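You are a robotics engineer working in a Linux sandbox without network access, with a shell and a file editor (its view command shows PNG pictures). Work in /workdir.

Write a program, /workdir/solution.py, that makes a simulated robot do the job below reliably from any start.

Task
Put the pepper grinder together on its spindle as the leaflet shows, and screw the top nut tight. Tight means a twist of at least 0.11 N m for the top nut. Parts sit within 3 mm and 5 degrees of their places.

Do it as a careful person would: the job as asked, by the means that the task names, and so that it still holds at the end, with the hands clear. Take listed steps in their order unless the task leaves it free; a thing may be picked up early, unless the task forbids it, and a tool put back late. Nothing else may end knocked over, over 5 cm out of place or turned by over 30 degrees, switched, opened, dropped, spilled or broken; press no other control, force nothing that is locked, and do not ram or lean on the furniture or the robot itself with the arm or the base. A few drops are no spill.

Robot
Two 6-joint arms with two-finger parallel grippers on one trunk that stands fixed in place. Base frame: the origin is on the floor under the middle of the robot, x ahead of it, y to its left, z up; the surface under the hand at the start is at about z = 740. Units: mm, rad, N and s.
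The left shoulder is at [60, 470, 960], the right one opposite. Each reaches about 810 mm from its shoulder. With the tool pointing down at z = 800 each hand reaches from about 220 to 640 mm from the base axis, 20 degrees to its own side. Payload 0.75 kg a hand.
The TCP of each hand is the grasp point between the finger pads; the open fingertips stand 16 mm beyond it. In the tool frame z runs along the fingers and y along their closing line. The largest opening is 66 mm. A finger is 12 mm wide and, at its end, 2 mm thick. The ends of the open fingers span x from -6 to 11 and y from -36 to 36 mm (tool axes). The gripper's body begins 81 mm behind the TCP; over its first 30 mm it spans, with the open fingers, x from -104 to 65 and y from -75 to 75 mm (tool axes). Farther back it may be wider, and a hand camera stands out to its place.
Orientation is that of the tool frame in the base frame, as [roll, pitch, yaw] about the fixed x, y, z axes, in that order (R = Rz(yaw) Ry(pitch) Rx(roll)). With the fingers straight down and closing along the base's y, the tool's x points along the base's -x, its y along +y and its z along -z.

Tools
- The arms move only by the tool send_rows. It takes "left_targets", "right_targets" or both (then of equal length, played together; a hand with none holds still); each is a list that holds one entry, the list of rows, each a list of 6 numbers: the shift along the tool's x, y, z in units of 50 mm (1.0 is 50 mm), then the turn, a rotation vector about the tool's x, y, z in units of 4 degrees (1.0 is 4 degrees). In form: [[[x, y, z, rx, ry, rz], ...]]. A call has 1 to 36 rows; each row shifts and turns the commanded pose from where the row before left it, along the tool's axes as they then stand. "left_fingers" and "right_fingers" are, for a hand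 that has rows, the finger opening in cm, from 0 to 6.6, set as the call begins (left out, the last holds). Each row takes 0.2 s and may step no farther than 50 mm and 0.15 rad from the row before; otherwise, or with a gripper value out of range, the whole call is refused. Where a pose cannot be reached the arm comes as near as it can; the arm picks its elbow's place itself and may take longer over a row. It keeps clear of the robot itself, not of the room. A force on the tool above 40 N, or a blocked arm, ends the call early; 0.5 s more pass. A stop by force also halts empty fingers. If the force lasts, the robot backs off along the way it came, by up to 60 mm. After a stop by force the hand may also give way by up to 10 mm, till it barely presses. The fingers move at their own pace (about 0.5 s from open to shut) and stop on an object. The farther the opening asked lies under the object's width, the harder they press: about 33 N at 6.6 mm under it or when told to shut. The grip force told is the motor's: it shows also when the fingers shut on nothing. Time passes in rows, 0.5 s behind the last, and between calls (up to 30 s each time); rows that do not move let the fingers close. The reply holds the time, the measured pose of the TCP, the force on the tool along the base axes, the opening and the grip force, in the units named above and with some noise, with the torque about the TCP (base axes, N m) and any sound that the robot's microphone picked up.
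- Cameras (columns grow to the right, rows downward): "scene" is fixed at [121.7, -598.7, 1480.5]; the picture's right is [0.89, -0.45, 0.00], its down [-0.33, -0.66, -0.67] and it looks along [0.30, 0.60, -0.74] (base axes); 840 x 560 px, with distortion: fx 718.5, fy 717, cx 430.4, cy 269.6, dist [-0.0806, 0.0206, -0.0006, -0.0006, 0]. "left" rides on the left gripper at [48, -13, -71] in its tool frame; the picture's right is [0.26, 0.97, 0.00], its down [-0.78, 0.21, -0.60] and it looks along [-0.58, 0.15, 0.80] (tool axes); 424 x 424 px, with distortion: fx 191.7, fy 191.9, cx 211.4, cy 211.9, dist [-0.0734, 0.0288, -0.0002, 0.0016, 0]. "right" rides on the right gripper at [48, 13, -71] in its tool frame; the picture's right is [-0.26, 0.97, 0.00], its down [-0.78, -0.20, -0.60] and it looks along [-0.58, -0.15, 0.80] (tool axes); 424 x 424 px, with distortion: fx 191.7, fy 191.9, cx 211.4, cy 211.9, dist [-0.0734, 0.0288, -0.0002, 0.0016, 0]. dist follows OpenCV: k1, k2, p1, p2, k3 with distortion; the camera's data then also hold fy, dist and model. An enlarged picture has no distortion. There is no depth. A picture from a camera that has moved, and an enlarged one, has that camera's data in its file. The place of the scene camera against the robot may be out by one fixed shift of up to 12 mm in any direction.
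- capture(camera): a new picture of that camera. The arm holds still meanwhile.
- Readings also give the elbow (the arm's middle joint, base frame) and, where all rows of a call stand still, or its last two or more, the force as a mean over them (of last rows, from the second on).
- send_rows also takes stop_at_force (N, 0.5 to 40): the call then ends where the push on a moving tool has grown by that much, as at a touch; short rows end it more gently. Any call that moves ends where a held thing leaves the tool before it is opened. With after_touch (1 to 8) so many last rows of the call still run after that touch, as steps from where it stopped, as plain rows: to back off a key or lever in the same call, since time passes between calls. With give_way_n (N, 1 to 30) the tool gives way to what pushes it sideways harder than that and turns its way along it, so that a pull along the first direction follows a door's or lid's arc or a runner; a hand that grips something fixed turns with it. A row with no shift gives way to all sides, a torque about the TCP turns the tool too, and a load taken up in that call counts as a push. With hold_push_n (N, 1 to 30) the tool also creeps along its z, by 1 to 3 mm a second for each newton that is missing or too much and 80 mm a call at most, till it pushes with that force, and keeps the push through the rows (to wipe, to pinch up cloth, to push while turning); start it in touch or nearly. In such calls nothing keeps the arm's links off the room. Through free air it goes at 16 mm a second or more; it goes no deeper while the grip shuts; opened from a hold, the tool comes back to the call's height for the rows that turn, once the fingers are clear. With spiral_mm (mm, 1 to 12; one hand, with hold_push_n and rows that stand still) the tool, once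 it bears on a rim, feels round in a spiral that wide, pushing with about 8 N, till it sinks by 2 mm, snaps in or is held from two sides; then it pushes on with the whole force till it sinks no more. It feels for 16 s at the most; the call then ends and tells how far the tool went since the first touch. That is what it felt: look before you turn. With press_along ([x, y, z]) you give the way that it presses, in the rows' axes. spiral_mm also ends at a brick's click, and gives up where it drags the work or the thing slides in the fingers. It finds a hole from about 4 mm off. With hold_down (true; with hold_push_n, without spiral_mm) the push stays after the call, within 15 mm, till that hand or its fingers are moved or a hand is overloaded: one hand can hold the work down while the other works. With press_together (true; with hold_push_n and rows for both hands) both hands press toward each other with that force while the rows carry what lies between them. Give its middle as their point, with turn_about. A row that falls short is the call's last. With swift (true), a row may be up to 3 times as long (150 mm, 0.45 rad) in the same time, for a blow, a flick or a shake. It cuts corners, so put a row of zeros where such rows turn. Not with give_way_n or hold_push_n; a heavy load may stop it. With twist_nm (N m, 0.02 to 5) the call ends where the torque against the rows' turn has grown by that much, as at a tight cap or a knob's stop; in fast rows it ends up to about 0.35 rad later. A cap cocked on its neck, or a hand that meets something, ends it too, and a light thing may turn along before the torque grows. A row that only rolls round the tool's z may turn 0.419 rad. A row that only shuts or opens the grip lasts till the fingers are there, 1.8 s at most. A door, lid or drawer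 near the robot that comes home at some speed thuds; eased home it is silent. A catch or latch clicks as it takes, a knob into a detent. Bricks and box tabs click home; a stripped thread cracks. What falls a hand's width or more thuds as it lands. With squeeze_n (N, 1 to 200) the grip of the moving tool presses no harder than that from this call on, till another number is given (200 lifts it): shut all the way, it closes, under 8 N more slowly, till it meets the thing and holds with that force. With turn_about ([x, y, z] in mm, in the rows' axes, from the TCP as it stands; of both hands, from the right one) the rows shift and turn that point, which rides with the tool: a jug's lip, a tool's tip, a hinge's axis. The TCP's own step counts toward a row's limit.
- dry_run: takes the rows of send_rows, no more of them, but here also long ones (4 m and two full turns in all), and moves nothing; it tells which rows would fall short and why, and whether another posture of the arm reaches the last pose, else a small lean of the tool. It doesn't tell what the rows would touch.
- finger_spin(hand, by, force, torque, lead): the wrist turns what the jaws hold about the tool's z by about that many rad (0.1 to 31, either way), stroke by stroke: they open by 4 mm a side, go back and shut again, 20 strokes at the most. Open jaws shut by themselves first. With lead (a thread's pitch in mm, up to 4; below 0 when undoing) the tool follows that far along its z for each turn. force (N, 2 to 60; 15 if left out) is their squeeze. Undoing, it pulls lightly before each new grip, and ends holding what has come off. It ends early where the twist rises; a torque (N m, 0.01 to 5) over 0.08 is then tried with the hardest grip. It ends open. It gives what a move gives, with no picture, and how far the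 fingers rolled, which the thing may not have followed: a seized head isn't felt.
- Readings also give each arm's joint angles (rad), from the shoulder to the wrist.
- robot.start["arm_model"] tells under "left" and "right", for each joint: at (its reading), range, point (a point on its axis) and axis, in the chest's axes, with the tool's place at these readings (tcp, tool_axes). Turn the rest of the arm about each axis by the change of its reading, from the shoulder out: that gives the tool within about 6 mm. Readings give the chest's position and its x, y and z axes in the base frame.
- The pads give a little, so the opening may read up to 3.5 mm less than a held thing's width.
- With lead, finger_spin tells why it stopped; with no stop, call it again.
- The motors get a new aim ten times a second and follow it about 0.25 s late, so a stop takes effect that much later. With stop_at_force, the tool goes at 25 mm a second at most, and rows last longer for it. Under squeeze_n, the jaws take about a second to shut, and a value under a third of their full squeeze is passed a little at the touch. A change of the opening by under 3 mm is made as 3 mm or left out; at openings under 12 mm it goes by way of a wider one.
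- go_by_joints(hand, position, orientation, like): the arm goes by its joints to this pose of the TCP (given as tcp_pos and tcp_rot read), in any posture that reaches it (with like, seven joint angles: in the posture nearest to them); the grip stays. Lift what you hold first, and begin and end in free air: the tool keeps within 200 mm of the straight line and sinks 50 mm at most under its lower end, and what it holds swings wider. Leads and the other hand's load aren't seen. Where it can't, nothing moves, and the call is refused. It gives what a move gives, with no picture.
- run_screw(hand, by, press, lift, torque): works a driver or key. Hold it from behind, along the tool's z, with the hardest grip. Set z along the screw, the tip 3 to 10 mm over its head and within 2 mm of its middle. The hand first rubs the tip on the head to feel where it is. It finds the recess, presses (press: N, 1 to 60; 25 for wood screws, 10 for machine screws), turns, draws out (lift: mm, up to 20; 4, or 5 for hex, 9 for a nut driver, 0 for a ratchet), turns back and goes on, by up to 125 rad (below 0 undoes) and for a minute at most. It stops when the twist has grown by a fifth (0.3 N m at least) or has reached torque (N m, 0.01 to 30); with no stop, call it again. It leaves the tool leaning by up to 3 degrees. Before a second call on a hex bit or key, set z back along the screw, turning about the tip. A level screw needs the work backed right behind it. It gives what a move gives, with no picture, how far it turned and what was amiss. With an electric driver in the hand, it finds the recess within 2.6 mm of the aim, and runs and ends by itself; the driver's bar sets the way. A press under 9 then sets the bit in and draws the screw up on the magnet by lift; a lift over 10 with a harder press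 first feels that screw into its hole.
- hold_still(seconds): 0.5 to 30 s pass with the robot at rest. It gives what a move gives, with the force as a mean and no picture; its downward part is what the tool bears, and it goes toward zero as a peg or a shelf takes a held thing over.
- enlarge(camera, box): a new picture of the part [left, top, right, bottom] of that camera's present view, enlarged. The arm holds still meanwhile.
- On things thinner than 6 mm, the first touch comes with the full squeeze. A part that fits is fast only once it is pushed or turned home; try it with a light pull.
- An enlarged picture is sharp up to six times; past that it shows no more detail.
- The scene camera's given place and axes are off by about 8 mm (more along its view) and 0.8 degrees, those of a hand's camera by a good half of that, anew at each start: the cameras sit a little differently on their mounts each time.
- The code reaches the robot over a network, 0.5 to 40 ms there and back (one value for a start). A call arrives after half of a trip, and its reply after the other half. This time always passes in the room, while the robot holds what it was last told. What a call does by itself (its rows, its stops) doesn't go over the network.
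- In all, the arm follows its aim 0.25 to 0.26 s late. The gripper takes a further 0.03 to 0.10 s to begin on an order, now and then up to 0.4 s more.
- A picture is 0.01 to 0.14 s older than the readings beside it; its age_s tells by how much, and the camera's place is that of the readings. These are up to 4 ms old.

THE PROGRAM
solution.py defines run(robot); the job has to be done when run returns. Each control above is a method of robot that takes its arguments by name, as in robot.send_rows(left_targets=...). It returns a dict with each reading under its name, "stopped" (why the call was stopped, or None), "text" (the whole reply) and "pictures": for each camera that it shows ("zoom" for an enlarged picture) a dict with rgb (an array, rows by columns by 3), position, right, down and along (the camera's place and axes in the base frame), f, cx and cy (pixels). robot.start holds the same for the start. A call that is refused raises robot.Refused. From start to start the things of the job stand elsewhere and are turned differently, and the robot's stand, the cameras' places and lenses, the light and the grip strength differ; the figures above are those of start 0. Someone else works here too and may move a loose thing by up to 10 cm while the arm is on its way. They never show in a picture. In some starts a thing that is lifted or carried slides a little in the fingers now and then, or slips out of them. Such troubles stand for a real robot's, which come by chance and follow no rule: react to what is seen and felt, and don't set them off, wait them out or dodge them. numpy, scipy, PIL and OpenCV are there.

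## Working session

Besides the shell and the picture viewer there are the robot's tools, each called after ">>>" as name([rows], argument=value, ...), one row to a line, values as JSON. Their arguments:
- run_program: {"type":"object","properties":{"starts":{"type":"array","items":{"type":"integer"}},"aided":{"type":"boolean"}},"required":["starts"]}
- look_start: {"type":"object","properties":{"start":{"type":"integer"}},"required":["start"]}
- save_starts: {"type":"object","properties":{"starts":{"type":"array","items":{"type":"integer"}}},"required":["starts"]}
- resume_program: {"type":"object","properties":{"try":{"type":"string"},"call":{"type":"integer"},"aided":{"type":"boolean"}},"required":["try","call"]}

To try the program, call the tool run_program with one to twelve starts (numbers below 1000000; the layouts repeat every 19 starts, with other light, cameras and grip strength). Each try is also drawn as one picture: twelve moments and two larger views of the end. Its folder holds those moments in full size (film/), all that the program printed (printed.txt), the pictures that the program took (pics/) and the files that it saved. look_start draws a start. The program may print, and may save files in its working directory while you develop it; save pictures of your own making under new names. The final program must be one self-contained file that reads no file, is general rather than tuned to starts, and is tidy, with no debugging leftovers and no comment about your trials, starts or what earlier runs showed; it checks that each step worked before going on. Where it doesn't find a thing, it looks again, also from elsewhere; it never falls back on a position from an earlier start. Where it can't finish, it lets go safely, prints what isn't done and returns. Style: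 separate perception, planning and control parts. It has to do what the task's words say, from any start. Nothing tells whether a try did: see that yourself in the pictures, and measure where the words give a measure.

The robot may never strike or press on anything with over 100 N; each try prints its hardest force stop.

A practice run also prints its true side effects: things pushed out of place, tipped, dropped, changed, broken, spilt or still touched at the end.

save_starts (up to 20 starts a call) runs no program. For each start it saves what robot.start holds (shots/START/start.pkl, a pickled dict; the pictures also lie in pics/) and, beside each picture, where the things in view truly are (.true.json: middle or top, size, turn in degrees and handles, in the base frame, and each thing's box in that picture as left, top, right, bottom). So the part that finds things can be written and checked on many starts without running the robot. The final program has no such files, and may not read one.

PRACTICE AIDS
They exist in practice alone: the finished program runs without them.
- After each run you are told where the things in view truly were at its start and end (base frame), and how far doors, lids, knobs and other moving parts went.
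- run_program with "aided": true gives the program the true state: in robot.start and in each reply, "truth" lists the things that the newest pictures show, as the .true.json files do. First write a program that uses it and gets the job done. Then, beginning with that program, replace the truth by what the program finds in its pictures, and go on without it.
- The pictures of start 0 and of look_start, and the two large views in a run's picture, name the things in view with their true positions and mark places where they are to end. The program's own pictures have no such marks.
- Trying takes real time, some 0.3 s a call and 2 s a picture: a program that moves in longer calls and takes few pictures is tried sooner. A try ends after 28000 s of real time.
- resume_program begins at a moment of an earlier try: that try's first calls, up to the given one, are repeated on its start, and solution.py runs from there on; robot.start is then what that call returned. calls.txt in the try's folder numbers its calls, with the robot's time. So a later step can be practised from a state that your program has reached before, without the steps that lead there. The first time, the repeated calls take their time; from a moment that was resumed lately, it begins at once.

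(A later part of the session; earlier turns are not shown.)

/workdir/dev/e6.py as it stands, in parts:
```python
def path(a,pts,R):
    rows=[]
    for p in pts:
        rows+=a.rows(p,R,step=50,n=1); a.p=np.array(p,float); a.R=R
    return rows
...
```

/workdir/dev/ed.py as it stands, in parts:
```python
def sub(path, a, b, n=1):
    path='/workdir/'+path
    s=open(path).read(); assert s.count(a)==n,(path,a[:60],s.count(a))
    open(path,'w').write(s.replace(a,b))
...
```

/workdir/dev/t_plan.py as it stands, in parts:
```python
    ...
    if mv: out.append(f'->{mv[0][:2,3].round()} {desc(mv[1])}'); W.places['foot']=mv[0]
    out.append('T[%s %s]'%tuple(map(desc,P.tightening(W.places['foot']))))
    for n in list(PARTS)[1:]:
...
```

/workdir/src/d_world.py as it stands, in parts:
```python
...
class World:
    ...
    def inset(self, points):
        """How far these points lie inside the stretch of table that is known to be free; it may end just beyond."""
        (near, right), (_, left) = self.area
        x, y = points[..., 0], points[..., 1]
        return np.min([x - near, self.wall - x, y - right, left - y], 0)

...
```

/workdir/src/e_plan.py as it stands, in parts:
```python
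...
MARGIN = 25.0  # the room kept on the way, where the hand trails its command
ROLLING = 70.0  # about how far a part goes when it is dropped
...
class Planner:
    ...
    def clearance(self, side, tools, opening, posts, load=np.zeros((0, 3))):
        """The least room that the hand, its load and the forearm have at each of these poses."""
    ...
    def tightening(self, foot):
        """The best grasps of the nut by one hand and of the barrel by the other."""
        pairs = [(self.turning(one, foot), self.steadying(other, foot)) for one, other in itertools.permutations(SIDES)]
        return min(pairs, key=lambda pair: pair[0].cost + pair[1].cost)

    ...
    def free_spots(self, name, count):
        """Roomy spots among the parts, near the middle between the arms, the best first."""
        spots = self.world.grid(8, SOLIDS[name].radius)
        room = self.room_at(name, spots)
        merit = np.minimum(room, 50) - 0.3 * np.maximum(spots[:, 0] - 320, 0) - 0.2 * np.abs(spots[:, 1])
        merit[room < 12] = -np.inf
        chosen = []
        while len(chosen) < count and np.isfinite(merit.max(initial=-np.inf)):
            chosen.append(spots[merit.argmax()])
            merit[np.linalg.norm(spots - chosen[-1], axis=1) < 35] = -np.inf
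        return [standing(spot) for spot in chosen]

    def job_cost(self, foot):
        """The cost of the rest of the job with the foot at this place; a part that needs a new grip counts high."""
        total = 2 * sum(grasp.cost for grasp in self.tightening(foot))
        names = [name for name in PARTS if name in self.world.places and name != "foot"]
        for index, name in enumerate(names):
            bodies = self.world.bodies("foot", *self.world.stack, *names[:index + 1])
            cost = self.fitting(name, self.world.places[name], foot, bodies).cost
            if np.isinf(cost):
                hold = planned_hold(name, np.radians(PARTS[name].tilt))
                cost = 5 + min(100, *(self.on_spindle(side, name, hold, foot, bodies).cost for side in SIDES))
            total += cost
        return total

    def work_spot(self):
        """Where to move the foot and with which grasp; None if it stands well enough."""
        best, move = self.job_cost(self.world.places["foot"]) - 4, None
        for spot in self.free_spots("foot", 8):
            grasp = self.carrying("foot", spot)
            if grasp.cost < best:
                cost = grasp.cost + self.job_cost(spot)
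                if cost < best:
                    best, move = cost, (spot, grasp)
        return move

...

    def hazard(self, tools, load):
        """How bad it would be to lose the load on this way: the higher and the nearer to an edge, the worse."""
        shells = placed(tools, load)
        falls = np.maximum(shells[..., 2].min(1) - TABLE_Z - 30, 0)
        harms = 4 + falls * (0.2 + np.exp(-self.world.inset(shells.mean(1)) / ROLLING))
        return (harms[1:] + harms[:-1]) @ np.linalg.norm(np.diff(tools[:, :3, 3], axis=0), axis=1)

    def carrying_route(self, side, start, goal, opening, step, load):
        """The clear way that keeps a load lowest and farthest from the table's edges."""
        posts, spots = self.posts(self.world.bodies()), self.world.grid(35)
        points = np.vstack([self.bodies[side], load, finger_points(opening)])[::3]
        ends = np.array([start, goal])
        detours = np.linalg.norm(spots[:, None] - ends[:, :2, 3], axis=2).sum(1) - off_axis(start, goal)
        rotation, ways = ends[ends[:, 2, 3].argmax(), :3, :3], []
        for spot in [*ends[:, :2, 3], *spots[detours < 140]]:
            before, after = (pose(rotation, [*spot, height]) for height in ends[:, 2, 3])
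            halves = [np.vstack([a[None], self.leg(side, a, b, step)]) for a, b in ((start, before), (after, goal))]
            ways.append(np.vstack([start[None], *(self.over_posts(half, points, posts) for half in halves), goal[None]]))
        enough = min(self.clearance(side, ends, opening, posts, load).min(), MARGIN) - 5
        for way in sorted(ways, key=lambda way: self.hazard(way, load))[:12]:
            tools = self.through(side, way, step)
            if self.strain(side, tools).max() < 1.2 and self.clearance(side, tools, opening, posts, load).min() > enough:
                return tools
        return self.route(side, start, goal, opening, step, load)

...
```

```bash
cd /workdir; cat dev/t_right.py; cp -r src /tmp/src_old; python3 - <<'E'
import sys; sys.path.insert(0,'dev')
from ed import sub, cut
sub('src/e_plan.py','''        """Roomy spots among the parts, near the middle between the arms, the best first."""''','''        """Roomy spots among the parts, near the middle between the arms and away from the edges, the best first."""''')
sub('src/e_plan.py','''        merit = np.minimum(room, 50) - 0.3 * np.maximum(spots[:, 0] - 320, 0) - 0.2 * np.abs(spots[:, 1])
''','''        merit = np.minimum(room, 42) + 0.3 * np.minimum(self.world.inset(spots), 95)
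        merit -= 0.7 * np.maximum(spots[:, 0] - 380, 0) + 0.15 * np.abs(spots[:, 1])
''')
sub('src/e_plan.py','''        total = 2 * sum(grasp.cost for grasp in self.tightening(foot))
''','''        total = 2 * sum(grasp.cost for grasp in self.tightening(foot)) + 12 * self.exposure(foot[:3, 3])
''')
sub('src/e_plan.py','''        harms = 4 + falls * (0.2 + np.exp(-self.world.inset(shells.mean(1)) / ROLLING))''','''        harms = 4 + falls * (0.2 + self.exposure(shells.mean(1)))''')
sub('src/e_plan.py','''    def hazard(self, tools, load):''','''    def exposure(self, points):
        """How likely a part that is dropped at each of these points is to roll out of reach."""
        return np.exp(-self.world.inset(points) / ROLLING)

    def hazard(self, tools, load):''')
sub('src/e_plan.py','self.free_spots("foot", 8)','self.free_spots("foot", 12)')
sub('src/e_plan.py','''        enough = min(self.clearance(side, ends, opening, posts, load).min(), MARGIN) - 5''','''        enough = min(self.clearance(side, ends, opening, posts, load).min() - 1, MARGIN - 5)''')
sub('dev/t_plan.py',"out.append('T[","out.append('inset %.0f'%W.inset(W.places['foot'][:3,3])); out.append('T[")
E
(python3 dev/t_plan.py 0 1 2 3 4 5 6 7 8 9 > /tmp/a & python3 dev/t_plan.py 10 11 12 13 14 15 16 17 18 > /tmp/b; wait); cat /tmp/a /tmp/b
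```

```text
exec(open('/workdir/dev/replay.py').read())
L=pickle.load(open('/workdir/dev/layouts.pkl','rb')); start=pickle.load(open('/workdir/shots/0/start.pkl','rb'))
def desc(g):
    t=g.tool; return '%s %d/%d(%.1f)'%(g.side[0],-round(np.degrees(np.arctan2(t[2,0],-t[2,2]))),round(np.degrees(np.arctan2(-t[0,1],t[1,1]))),g.cost)
rng=np.random.default_rng(int(sys.argv[1]))
for k in range(int(sys.argv[2])):
    s=rng.integers(19); T,wall=L[s]; t0=time.time(); W=World(start); W.places={n:standing(p) for n,p in T.items()}; W.wall=wall-4
    c=np.vstack([transform(p,so.shell()) for so,p in W.bodies()])[:,:2]; W.area=np.array([c.min(0),c.max(0)]); P=Planner(W)
    name=rng.choice(['barrel','barrel','bush','bush','cone','ring','guide','head','collar','nut','nut']); lean=rng.choice(PARTS[name].leans[1:]) if name!='barrel' else 91
    for n in list(PARTS)[1:list(PARTS).index(name)]: W.places.pop(n,None); W.stack.append(n)
    if name not in W.places or 'foot' not in W.places: continue
    while True:
        spot=rng.uniform(W.area[0],W.area[1])
        if P.room_at(name,spot[None])>10: break
    W.places[name]=resting(SOLIDS[name],np.radians(lean),rng.uniform(-3.14,3.14),spot)
    out=[s,name,lean,spot.round(),round(np.degrees(heading_of(W.places[name]))),':']
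    try:
      for _ in range(4):
        g,pl=P.righting(name); hold=inverse(g.tool)@pl; W.forget(name)
        d=P.putting_down(g.side,name,hold,P.resting_spots(name,W.last_seen[name])); pl=d.tool@hold; le=np.degrees(np.arccos(np.clip(pl[2,2],-1,1)))
        out+=[desc(g),'->',desc(d),'lean %.0f;'%le]
        if le<60 or name=='guide': break
        W.places[name]=resting(SOLIDS[name],np.radians(90),heading_of(pl),transform(pl,SOLIDS[name].middle)[:2])
      else: out+=['LOOP']
    except Failure as e: out+=['FAIL']
    print(*out,'%.0fs'%(time.time()-t0),flush=True)
0: wall 578 foot [ 365. -232.] ->[452.  99.] r35/80(0.7) inset 88 T[l0/106(1.1) r75/80(0.5)] co:l20/-60(1.2) ri:l35/10(0.1) bu:l30/-90(0.0) ba:l20/-60(0.0) gu:r35/90(1.3) he:r35/90(1.4) co:l35/-70(2.1) RELAY [462. -17.] r20/50(0.0) nu:l0/-60(0.2) 6s
1: wall 528 foot [ 432. -123.] ->[392. -96.] r20/50(0.0) inset 132 T[r0/-163(0.2) l75/-90(0.2)] co:r30/30(0.4) ri:l35/0(0.2) bu:r30/0(0.1) ba:l35/0(1.0) gu:r20/130(0.0) he:l35/40(0.6) co:r20/-20(0.0) nu:r0/80(0.2) 6s
2: wall 578 foot [340. 161.] ->[380.  77.] l0/-50(0.0) inset 69 T[l0/98(0.0) r75/95(0.1)] co:l30/-90(0.2) ri:r35/100(0.1) bu:l30/-90(0.0) ba:l20/40(0.0) gu:r30/100(0.4) he:l20/30(0.0) co:r30/30(0.7) nu:l0/-150(2.6) 5s
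3: wall 578 foot [ 451. -107.] inset 123 T[r0/-168(0.9) l75/-80(0.6)] co:r30/-40(0.1) ri:l35/-90(1.0) bu:r30/10(0.0) ba:r30/70(0.4) gu:r20/0(0.0) he:r20/40(0.1) co:r20/30(0.8) nu:r0/20(0.1) 6s
4: wall 578 foot [413. -79.] inset 112 T[r0/-163(0.1) l75/-90(0.2)] co:l30/-110(0.3) ri:l35/-60(0.5) bu:r30/-20(0.1) ba:r35/60(0.6) gu:r20/-20(0.0) he:l35/20(0.6) co:r20/0(0.5) RELAY [423.  41.] l10/-40(0.0) nu:r0/60(0.1) 7s
5: wall 578 foot [476. -84.] ->[325. -18.] r20/40(0.0) inset 29 T[r0/-151(0.1) l75/-110(0.0)] co:l30/-20(0.7) ri:r35/110(0.3) bu:l30/-110(0.1) ba:l20/-100(0.0) gu:r20/70(0.0) he:l20/10(0.0) co:r20/100(0.0) nu:r0/20(0.0) 6s
6: wall 578 foot [ 410. -124.] inset 98 T[r0/-166(0.0) l75/-85(0.5)] co:r30/40(1.4) ri:r35/100(0.1) bu:r30/20(0.0) ba:r35/60(1.2) gu:r20/-20(0.0) he:l35/-100(1.3) co:r0/-10(1.2) RELAY [487. -34.] l35/-60(0.3) nu:r0/60(0.0) 6s
7: wall 528 foot [414. -36.] ->[393.  31.] r30/70(0.0) inset 109 T[l0/96(0.8) r75/95(0.0)] co:l20/0(0.9) ri:l20/10(0.7) bu:r30/-10(0.0) ba:l20/-70(0.0) gu:r20/-10(0.1) he:l20/-90(0.0) co:l20/30(0.0) nu:l0/-40(0.5) 6s
8: wall 628 foot [479. -49.] ->[413.  78.] r35/70(0.0) inset 61 T[l0/101(0.1) r75/90(0.2)] co:l20/-40(0.7) ri:l35/-20(0.1) bu:l30/-100(0.1) ba:l20/-110(0.4) gu:l35/-40(1.5) he:l20/-70(0.0) co:r35/-30(0.5) RELAY [ 454. -126.] r35/90(0.1) nu:l0/-90(0.4) 5s
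9: wall 628 foot [ 511. -172.] ->[394. -94.] r20/30(0.0) inset 29 T[r0/-163(0.0) l75/-90(0.2)] co:r30/60(0.3) ri:l35/-90(0.6) bu:r30/20(0.1) ba:r35/50(0.6) gu:r20/-30(0.0) he:l35/10(0.6) co:r20/-20(0.0) nu:r0/0(1.0) 4s
10: wall 578 foot [380. 135.] ->[414. -52.] l30/-10(0.0) inset 101 T[r0/-161(0.5) l75/-90(0.1)] co:l30/-90(0.2) ri:r35/-30(0.1) bu:l30/-80(0.0) ba:l35/20(0.6) gu:r20/-20(0.0) he:r20/100(0.4) co:r20/120(0.4) nu:r0/170(0.4) 5s
11: wall 578 foot [429.  18.] ->[382.  38.] l20/-50(0.0) inset 69 T[l0/96(0.3) r75/95(0.1)] co:l30/10(0.3) ri:r35/-30(0.1) bu:l20/70(0.9) ba:l20/10(0.0) gu:r20/60(0.1) he:l20/20(0.0) co:l20/-70(0.0) nu:l0/-20(0.3) 5s
12: wall 478 foot [310. 104.] ->[346. -94.] r30/70(0.0) inset 93 T[r0/-158(0.4) l75/-100(0.2)] co:r30/120(0.1) ri:l35/-110(0.1) bu:l30/-100(0.3) ba:l35/-110(0.6) gu:r20/-40(0.0) he:l30/-80(0.4) co:r20/110(0.1) nu:r0/-80(0.4) 6s
13: wall 578 foot [ 346. -307.] ->[378. -43.] r10/30(0.0) inset 61 T[r0/-158(0.2) l75/-100(0.1)] co:r30/80(0.2) ri:r35/80(0.3) bu:l30/0(0.0) ba:r20/10(0.0) gu:r20/40(0.0) he:l20/-70(0.1) co:r20/0(0.1) nu:r0/30(0.1) 6s
14: wall 528 foot [463. 100.] ->[370.  25.] l35/-10(0.0) inset 109 T[l0/94(0.4) r75/100(0.0)] co:l30/-70(0.2) ri:r35/110(0.2) bu:l30/-120(0.1) ba:l20/-70(0.0) gu:r20/80(0.0) he:l20/-110(0.0) co:r20/-20(0.0) nu:l0/10(0.3) 6s
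15: wall 578 foot [ 370. -146.] inset 58 T[r0/-165(0.0) l75/-90(0.5)] co:l35/20(0.9) ri:r35/80(0.1) bu:l35/30(1.0) ba:r20/50(0.1) gu:r20/130(0.2) he:r20/60(0.0) co:r20/-10(0.0) RELAY [506.  49.] l30/-70(0.1) nu:r0/60(0.0) 7s
16: wall 528 foot [303. 270.] ->[ 355. -111.] l35/10(0.0) inset 93 T[r0/-160(0.0) l75/-95(0.2)] co:l30/-100(1.1) ri:l30/0(0.6) bu:r30/50(0.2) ba:l35/-90(0.9) gu:r30/100(0.4) he:r20/90(0.1) co:r0/-10(1.3) nu:r0/140(0.3) 6s
17: wall 528 foot [290. 213.] ->[316.  -0.] l10/-50(0.0) inset 61 T[r0/-150(0.2) l75/-110(0.0)] co:l30/-110(0.1) ri:r35/120(0.2) bu:l35/-110(0.3) ba:l20/20(0.0) gu:l20/-40(0.0) he:l20/-120(0.1) co:l20/-100(0.0) nu:r0/40(0.1) 6s
18: wall 528 foot [300.  92.] ->[368. -34.] l20/-70(0.0) inset 109 T[r0/-156(0.2) l75/-100(0.0)] co:l30/-100(0.1) ri:r30/-10(0.4) bu:r30/100(0.2) ba:l20/-20(0.3) gu:r20/80(0.0) he:l20/-80(0.3) co:r20/-40(0.0) nu:r0/40(0.2) 6s
```

```bash
cd /workdir; ls; ls src dev; wc -l src/*.py; cat dev/mk.sh; cat dev/t_right.py
```

```text
dev
pics
runs
shots
solution.py
src
src_028
src_030
src_037
src_bak_025
start0
view
dev:
arm.py
armfit.py
base.py
body.py
col.py
crops.py
dbg.py
dims.py
e1.py
e2.py
e3.py
e4.py
e5.py
e6.py
e7.py
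e8.py
ed.py
fallen_sheet.py
fing0.py
fing1.py
hyst.py
kin.py
label.py
lag.py
layouts.pkl
layouts.py
lib.py
mk.sh
mk_fits.py
mk_set.py
mounts.pkl
plot.py
pnp.py
pnp0.pkl
pnp15.pkl
pnp3.pkl
pnp6.pkl
prof.py
prof2.py
prof3.py
rect.py
replay.py
sheet.py
showfit.py
slides.py
snapload.py
step.py
t8.py
t_b.py
t_ba.py
t_carry.py
t_conf.py
t_det.py
t_drops.py
t_edge.py
t_ext.py
t_fallen.py
t_fit.py
t_hold.py
t_miss.py
t_miss2.py
t_mount.py
t_mount2.py
t_mount3.py
t_nut.py
t_off.py
t_off2.py
t_plan.py
t_rest.py
t_right.py
t_ring.py
t_search.py
t_settle.py
t_side.py
t_spot.py
t_survey.py
t_tcp.py
t_twist.py
t_way.py
vis.py
x1.py
x2.py
x3.py
x4.py
x5.py
x6.py
x7.py
x8.py
x_drop.py
x_res.py
x_settle.py
x_spiral.py
xb.py
xr.py

src:
a_head.py
a_kin.py
b_parts.py
c_see.py
d_world.py
e_plan.py
f_arm.py
g_task.py
    93 src/a_head.py
    51 src/a_kin.py
   175 src/b_parts.py
   260 src/c_see.py
   426 src/d_world.py
   510 src/e_plan.py
   147 src/f_arm.py
   546 src/g_task.py
  2208 total
#!/bin/bash
# mk.sh extra... : solution.py = src + extras
cd /workdir; cat src/*.py "$@" > solution.py; python3 -c "import ast;ast.parse(open('solution.py').read())"; wc -l solution.py
exec(open('/workdir/dev/replay.py').read())
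L=pickle.load(open('/workdir/dev/layouts.pkl','rb')); start=pickle.load(open('/workdir/shots/0/start.pkl','rb'))
def desc(g):
    t=g.tool; return '%s %d/%d(%.1f)'%(g.side[0],-round(np.degrees(np.arctan2(t[2,0],-t[2,2]))),round(np.degrees(np.arctan2(-t[0,1],t[1,1]))),g.cost)
rng=np.random.default_rng(int(sys.argv[1]))
for k in range(int(sys.argv[2])):
    s=rng.integers(19); T,wall=L[s]; t0=time.time(); W=World(start); W.places={n:standing(p) for n,p in T.items()}; W.wall=wall-4
    c=np.vstack([transform(p,so.shell()) for so,p in W.bodies()])[:,:2]; W.area=np.array([c.min(0),c.max(0)]); P=Planner(W)
    name=rng.choice(['barrel','barrel','bush','bush','cone','ring','guide','head','collar','nut','nut']); lean=rng.choice(PARTS[name].leans[1:]) if name!='barrel' else 91
    for n in list(PARTS)[1:list(PARTS).index(name)]: W.places.pop(n,None); W.stack.append(n)
    if name not in W.places or 'foot' not in W.places: continue
    while True:
        spot=rng.uniform(W.area[0],W.area[1])
        if P.room_at(name,spot[None])>10: break
    W.places[name]=resting(SOLIDS[name],np.radians(lean),rng.uniform(-3.14,3.14),spot)
    out=[s,name,lean,spot.round(),round(np.degrees(heading_of(W.places[name]))),':']
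    try:
      for _ in range(4):
        g,pl=P.righting(name); hold=inverse(g.tool)@pl; W.forget(name)
        d=P.putting_down(g.side,name,hold,P.resting_spots(name,W.last_seen[name])); pl=d.tool@hold; le=np.degrees(np.arccos(np.clip(pl[2,2],-1,1)))
        out+=[desc(g),'->',desc(d),'lean %.0f;'%le]
        if le<60 or name=='guide': break
        W.places[name]=resting(SOLIDS[name],np.radians(90),heading_of(pl),transform(pl,SOLIDS[name].middle)[:2])
      else: out+=['LOOP']
    except Failure as e: out+=['FAIL']
    print(*out,'%.0fs'%(time.time()-t0),flush=True)
```

```bash
cd /workdir; cat src/a_head.py src/a_kin.py src/b_parts.py
```

```text
"""Put the pepper grinder together on its spindle and screw the top nut tight.

Units are mm, rad, N and s. A pose is a 4 x 4 matrix; unless said otherwise it is in the base frame.
"""
import contextlib
import copy
import itertools
from collections import namedtuple

import cv2
import numpy as np
from scipy.optimize import least_squares
from scipy.spatial.transform import Rotation

SIDES = {"left": 1.0, "right": -1.0}
UP = np.array([0.0, 0.0, 1.0])


class Failure(Exception):
    """The job cannot be finished."""


class Setback(Exception):
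    """A step did not work out and is to be begun again."""


# ======================================================================================
# Geometry
# ======================================================================================

def unit(v):
    v = np.asarray(v, float)
    return v / np.maximum(np.linalg.norm(v, axis=-1, keepdims=True), 1e-12)


def turn(vector):
    return Rotation.from_rotvec(vector).as_matrix()


def turn_vector(matrix):
    return Rotation.from_matrix(matrix).as_rotvec()


def angle_between(a, b):
    return np.arctan2(np.linalg.norm(np.cross(a, b), axis=-1), (a * b).sum(-1))


def turn_onto(a, b):
    """The smallest rotation that takes the direction a to b."""
    return turn(unit(np.cross(a, b)) * angle_between(a, b))


def pose(rotation=np.eye(3), position=np.zeros(3)):
    rotation, position = np.asarray(rotation, float), np.asarray(position, float)
    out = np.zeros(np.broadcast_shapes(rotation.shape[:-2], position.shape[:-1]) + (4, 4))
    out[..., :3, :3], out[..., :3, 3], out[..., 3, 3] = rotation, position, 1.0
    return out


def inverse(frame):
    back = np.swapaxes(frame[..., :3, :3], -1, -2)
    return pose(back, -(back @ frame[..., :3, 3:])[..., 0])


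def transform(frame, points):
    return points @ frame[:3, :3].T + frame[:3, 3]


def placed(frames, points):
    """The points as each of these frames carries them."""
    return points @ frames[:, :3, :3].transpose(0, 2, 1) + frames[:, None, :3, 3]


def shifted(frame, shift):
    return pose(frame[..., :3, :3], frame[..., :3, 3] + shift)


def between(start, end, shares):
    """Poses on the straight way from start to end."""
    shares = np.asarray(shares, float)[:, None]
    spin = turn_vector(start[:3, :3].T @ end[:3, :3])
    return pose(start[:3, :3] @ turn(shares * spin), start[:3, 3] + shares * (end[:3, 3] - start[:3, 3]))


def hand_turn(yaw, tilt):
    """Fingers down, closing level, leaning out by tilt toward the heading yaw."""
    yaw, tilt = np.broadcast_arrays(np.asarray(yaw, float), np.asarray(tilt, float))
    angles = np.stack([np.pi - tilt, yaw], -1)
    return Rotation.from_euler("yz", angles.reshape(-1, 2)).as_matrix().reshape(yaw.shape + (3, 3))


def reported_pose(reply, side):
    return pose(Rotation.from_euler("xyz", reply[side + "_tcp_rot"]).as_matrix(), reply[side + "_tcp_pos"])


class Kinematics:
    """One arm: waist, shoulder, elbow and a wrist whose three axes meet."""

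    def __init__(self, model, chest):
        joints = [j for j, axis in enumerate(model["axis"]) if np.any(axis)]
        points = np.array(model["point"])[joints] + chest
        tool = pose(np.array(model["tool_axes"]).T, np.array(model["tcp"]) + chest)
        self.shoulder = points[1]
        self.upper, self.fore, self.hand = np.linalg.norm(np.diff([*points[[1, 2, 4]], tool[:3, 3]], axis=0), axis=1)
        sense = np.where([1, 0, 0, 1, 0, 1], np.sign(model["axis"][0][2]), 1.0)[:, None]
        travel = (np.array(model["range"]) - np.array(model["at"])[:, None])[joints]
        self.limits = np.sort(self.angles(tool)[:, None] + sense * travel)

    def wrist(self, tool):
        return tool[..., :3, 3] - self.hand * tool[..., :3, 2]

    def angles(self, tool):
        """Joint angles, elbow up, for one or many poses of the tool."""
        reach = self.wrist(tool) - self.shoulder
        length = np.linalg.norm(reach, axis=-1)
        waist = np.arctan2(reach[..., 1], reach[..., 0])
        dip = -np.arcsin(reach[..., 2] / length)
        upper, fore = (np.arccos(np.clip((a * a + length ** 2 - b * b) / (2 * a * length), -1, 1))
                       for a, b in ((self.upper, self.fore), (self.fore, self.upper)))
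        level = np.stack([-np.sin(waist), np.cos(waist), 0 * waist], -1)
        slope = dip + fore
        forearm = np.stack([np.cos(waist) * np.cos(slope), np.sin(waist) * np.cos(slope), -np.sin(slope)], -1)
        closing, along = tool[..., :3, 1], tool[..., :3, 2]
        hinge = unit(np.cross(forearm, along))
        twist, roll = (np.arctan2((np.cross(a, b) * axis).sum(-1), (a * b).sum(-1))
                       for a, b, axis in ((level, hinge, forearm), (hinge, closing, along)))
        return np.stack([waist, dip - upper, upper + fore, twist, angle_between(forearm, along), roll], -1)

    def links(self, angles):
        """The elbow's place and the tool's pose at these joint angles."""
        frame, places = np.eye(3), [self.shoulder]
        for joint, (axis, length) in enumerate(zip((2, 1, 1, 0, 1, 0), (0, self.upper, self.fore, 0, self.hand, 0))):
            cos, sin = np.cos(angles[..., joint]), np.sin(angles[..., joint])
            step = np.zeros(cos.shape + (3, 3))
            i, j = (axis + 1) % 3, (axis + 2) % 3
            step[..., axis, axis], step[..., i, i], step[..., j, j] = 1, cos, cos
            step[..., j, i], step[..., i, j] = sin, -sin
            frame = frame @ step
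            places.append(places[-1] + length * frame[..., 0])
        return places[2], pose(frame[..., ::-1] * [-1, 1, 1], places[-1])

    def tool(self, angles):
        return self.links(angles)[1]


# ======================================================================================
# The parts
# ======================================================================================

class Solid:
    """A turned shape. Its profile lists (radius, height, how well the edge shows) from the
    bottom up the outside, over the top and down the bore."""

    CELLS_PER_MM = 10

    def __init__(self, profile):
        self.r, self.z, self.crease = np.array(profile, float).T
        steps = np.diff([self.r, self.z]).T
        self.normals, self.lengths = unit(steps[:, ::-1] * [1, -1]), np.linalg.norm(steps, axis=1)
        self.radius, self.height = self.r.max(), self.z.max()
        self.middle = UP * self.height / 2
        corners = np.round(np.c_[self.r, self.z] * self.CELLS_PER_MM).astype(np.int32)
        section = cv2.fillPoly(np.zeros(corners.max(0)[::-1] + 3, np.uint8), [corners], 1)
        self.section = cv2.erode(section, np.ones((5, 5), np.uint8)).astype(bool)
        self.section[0] = False

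    def hides(self, points, eye):
        """Which points the solid hides from the eye, both in its own frame."""
        rays = unit(eye - points)
        span = np.hypot(self.height, 2 * self.radius)
        nearest = ((self.middle - points) * rays).sum(1)
        first = np.maximum(nearest - span / 2, 0.6)
        last = np.maximum(np.minimum(nearest + span / 2, np.linalg.norm(eye - points, axis=1)), first)
        depths = first[:, None] + (last - first)[:, None] * np.linspace(0, 1, 60) ** 1.3
        probes = (points[:, None] + rays[:, None] * depths[..., None]) * self.CELLS_PER_MM
        rows = np.clip(np.round(probes[..., 2]), 0, self.section.shape[0] - 1).astype(int)
        columns = np.minimum(np.round(np.hypot(probes[..., 0], probes[..., 1])), self.section.shape[1] - 1)
        return self.section[rows, columns.astype(int)].any(1)

    def edges(self, eye, gap):
        """Points about gap apart on the edges that the eye sees, with their tangents and weights."""
        out, heading = np.hypot(eye[0], eye[1]), np.arctan2(eye[1], eye[0])
        rows = []
        for i in np.flatnonzero(self.r[1:None if eye[2] < 0 else -1] > 0.5) + 1:
            r, z = self.r[i], self.z[i]
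            count = int(np.clip(2 * np.pi * r / gap, 10, 120))
            angle = (np.arange(count) + 0.5) * 2 * np.pi / count
            cos, sin = np.cos(angle), np.sin(angle)
            faces = self.normals.take([i - 1, i], axis=0, mode="wrap")
            below, above = faces @ [out * cos - r, np.full(count, eye[2] - z)] > 0
            weight = np.where(below & above, self.crease[i], below ^ above)
            rows.append(np.c_[r * cos, r * sin, np.full(count, z), -sin, cos, np.zeros(count), weight])
        for i in np.flatnonzero(self.normals[:, 0] > 0.05):
            across, along = self.normals[i]
            cos = (self.r[i] - along * (eye[2] - self.z[i]) / across) / max(out, 1e-6)
            count = int(min(round(self.lengths[i] * out / np.hypot(out, eye[2] - self.z[i]) / gap), 40))
            if abs(cos) < 1 and count:
                share = (np.arange(count) + 0.5) / count
                r, z = (v[i] + share * (v[i + 1] - v[i]) for v in (self.r, self.z))
                for sin in np.sqrt(1 - cos * cos) * np.array([1, -1]):
                    tangent = [-along * cos, -along * sin, across]
                    rows.append(np.c_[r * cos, r * sin, z, np.tile(tangent, (count, 1)), np.ones(count)])
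        rows = np.vstack(rows)
        rows = rows[rows[:, 6] > 0]
        rows = rows[~self.hides(rows[:, :3], np.array([out, 0, eye[2]]))]
        spin = turn(heading * UP).T
        return rows[:, :3] @ spin, rows[:, 3:6] @ spin, rows[:, 6]

    def shell(self, top=np.inf, count=20):
        """Points round the outside, up to the height top."""
        keep = self.z <= top
        angle = np.arange(count)[:, None] * 2 * np.pi / count
        r, z = self.r[keep], self.z[keep]
        return np.stack([r * np.cos(angle), r * np.sin(angle), z + 0 * angle], -1).reshape(-1, 3)


FOOT_BASE = [(0, 0, 0), (27.7, 0, 0.3), (28.9, 1.1, 0.3), (28.9, 12, 0.7), (26.95, 14, 1), (18.9, 14, 0.7),
             (18.95, 17.5, 0.7), (17.5, 19, 1), (3, 19, 0)]
SPINDLE = [(2.98, 154.2, 1), (2.96, 165.5, 0), (1.98, 167, 1), (0, 167, 0)]
SOLIDS = {name: Solid(profile) for name, profile in {
    "foot": FOOT_BASE + SPINDLE,
    "cone": [(3.47, 0, 0), (11.12, 0, 1), (11.14, 9, 0), (7.78, 18, 0.7), (3.47, 18, 1), (3.47, 0, 1)],
    "ring": [(12.1, 0, 0), (17.7, 0, 0.3), (18.33, 0.5, 0.3), (18.33, 15.35, 0.3), (17.77, 16, 1), (12.72, 16, 1),
             (12.1, 15.35, 0.3), (12.1, 0, 1)],
    "bush": [(3.5, 0, 0), (7, 0, 0.3), (7.5, 0.5, 0.3), (7.47, 23.4, 1), (6.85, 24, 0.5), (4.1, 24, 0.7),
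             (3.5, 23.4, 0.7), (3.5, 0, 1)],
    "barrel": [(20.3, 0, 0), (25.76, 0, 0.3), (27.15, 3, 1), (27.25, 12.3, 1), (26.25, 14.5, 0), (26.3, 17.5, 0),
               (24.1, 44.5, 0), (23.7, 60, 0), (24.36, 77.6, 0), (25.93, 89.8, 0), (26, 92.7, 0), (24.9, 95, 0.5),
               (20.3, 95, 1), (20.3, 0, 1)],
    "guide": [(3.47, 0, 0), (17.2, 0, 0.7), (19.6, 2.3, 0), (19.6, 7, 0), (24.42, 7, 1), (24.42, 15, 0.5),
              (3.47, 15, 1), (3.47, 0, 1)],
    "head": [(3.45, 0, 0), (22.7, 0, 0), (25.4, 3.2, 0), (26, 8.6, 0), (25.85, 14, 0), (25.4, 18.1, 0),
             (21.9, 25, 0), (19.2, 27.4, 0), (14.4, 30.5, 0), (9, 32, 0), (3.45, 32, 1), (3.45, 0, 1)],
    "collar": [(3.84, 0, 0), (9.4, 0, 0.3), (9.95, 0.5, 0.3), (9.95, 7.3, 0.3), (9.4, 8, 1), (4.1, 8, 1),
               (3.84, 7, 0.3), (3.84, 0, 1)],
    "nut": [(3.7, 0, 0), (9.25, 0, 1), (10.4, 0.9, 0.3), (10.4, 12.4, 0), (9.6, 15.15, 0), (8.9, 16.8, 0),
            (6.2, 18.95, 0), (4, 20, 0), (0, 20, 0), (0, 12, 0), (3.7, 12, 0), (3.7, 0, 1)],
}.items()}
BARE_FOOT = Solid(FOOT_BASE + [(0, 19, 0)])

SPINDLE_END = Solid([(3, 140, 0)] + SPINDLE)
SPINDLE_ROD = Solid([(0, 19, 0), (3, 19, 0)] + SPINDLE)
SPINDLE_TOP = SOLIDS["foot"].height
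TABLE_Z = 740.0
LEAFLET_TOP = 1010.0

WOOD, SHADE, DARK, PALE, BROWN, BRASS = range(6)

# seat: height of the part's bottom over the table when it is fitted. grip: height on the part at which
# it is held. pad: how far beyond the TCP that point lies. tilt: the hand's best tilt for it, in degrees.
# play: how far it may slide down in the fingers and still be safe to carry.
# leans: the angles from upright, in degrees, at which it can rest on the table.
Part = namedtuple("Part", "title colours seat grip pad tilt play leans")
PARTS = {
    "foot": Part("foot", [PALE, DARK], 0, 125, 0, 20, 20, [0]),
    "cone": Part("cone burr", [DARK, SHADE, PALE], 19, 7, 14.5, 30, 3, [0, 90, 110, 180]),
    "ring": Part("ring burr", [PALE, SHADE, DARK], 19, 9, 13, 35, 6, [0, 90]),
    "bush": Part("spindle bush", [PALE, SHADE], 37, 14, 10, 30, 6, [0, 90]),
    "barrel": Part("barrel", [BROWN, BRASS], 14, 82, 3, 20, 10, [0, 91, 180]),
    "guide": Part("spindle guide", [DARK], 102, 11.5, 14, 20, 3, [0, 90, 180]),
    "head": Part("head", [BROWN], 117, 13, 10, 20, 6, [0, 92, 180]),
    "collar": Part("brass collar", [BRASS], 149, 5.5, 15.5, 20, 2.5, [0, 90]),
    "nut": Part("top nut", [PALE, SHADE], 157, 8, 13, 0, 3.5, [0, 90, 180]),
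}
REVERSIBLE = ("ring", "bush", "collar")
RING_TOP, BUSH_TOP = (PARTS[name].seat + SOLIDS[name].height for name in ("ring", "bush"))
BARREL_PLAY = 18.0  # how far off the spindle's axis the barrel can be while it is on it


def shape(name):
    """The solid by which a part is found in pictures."""
    return BARE_FOOT if name == "foot" else SOLIDS[name]


def is_broad(name):
    """Whether a fitted part hides what is under it."""
    return bool(SOLIDS[name].radius > 20)


def standing(spot):
    return pose(position=[spot[0], spot[1], TABLE_Z])


def resting(solid, lean, heading=0.0, spot=np.zeros(2)):
    """The place of a solid that touches the table with its middle over the spot, leaning toward the heading."""
    rotation = hand_turn(heading, np.pi - lean)
    lowest = (solid.z * np.cos(lean) - solid.r * abs(np.sin(lean))).min()
    return pose(rotation, [*(spot - (rotation @ solid.middle)[:2]), TABLE_Z - lowest])


def rests(name, lean):
    """The ways in which a part may rest on the table with this lean in degrees, one for each heading."""
    solid = shape(name)
    step = 3 / np.hypot(solid.radius, solid.height / 2) if lean % 180 else 2 * np.pi
    headings = np.arange(0, np.pi if name in REVERSIBLE else 2 * np.pi, step)
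    return [resting(solid, np.radians(lean), heading) for heading in headings]


def upright(place):
    return place[2, 2] > 0.9


def lying(place):
    return abs(place[2, 2]) < 0.7


def heading_of(place):
    return np.arctan2(place[1, 2], place[0, 2])


def outside(name, above=0.0):
    """The outer profile of a fitted part from this height on it, with heights over the table."""
    solid = SOLIDS[name]
    rows = np.c_[solid.r, solid.z + PARTS[name].seat, solid.crease][1:solid.z.argmax() + 1]
    return rows[rows[:, 1] >= PARTS[name].seat + above].tolist()


GRINDER = Solid(FOOT_BASE[:5] + outside("barrel", 1) + outside("guide", 8) + [(23, 117.5, 1)] + outside("head", 1)
                + outside("collar", 1) + [(0, 157, 0)])
```

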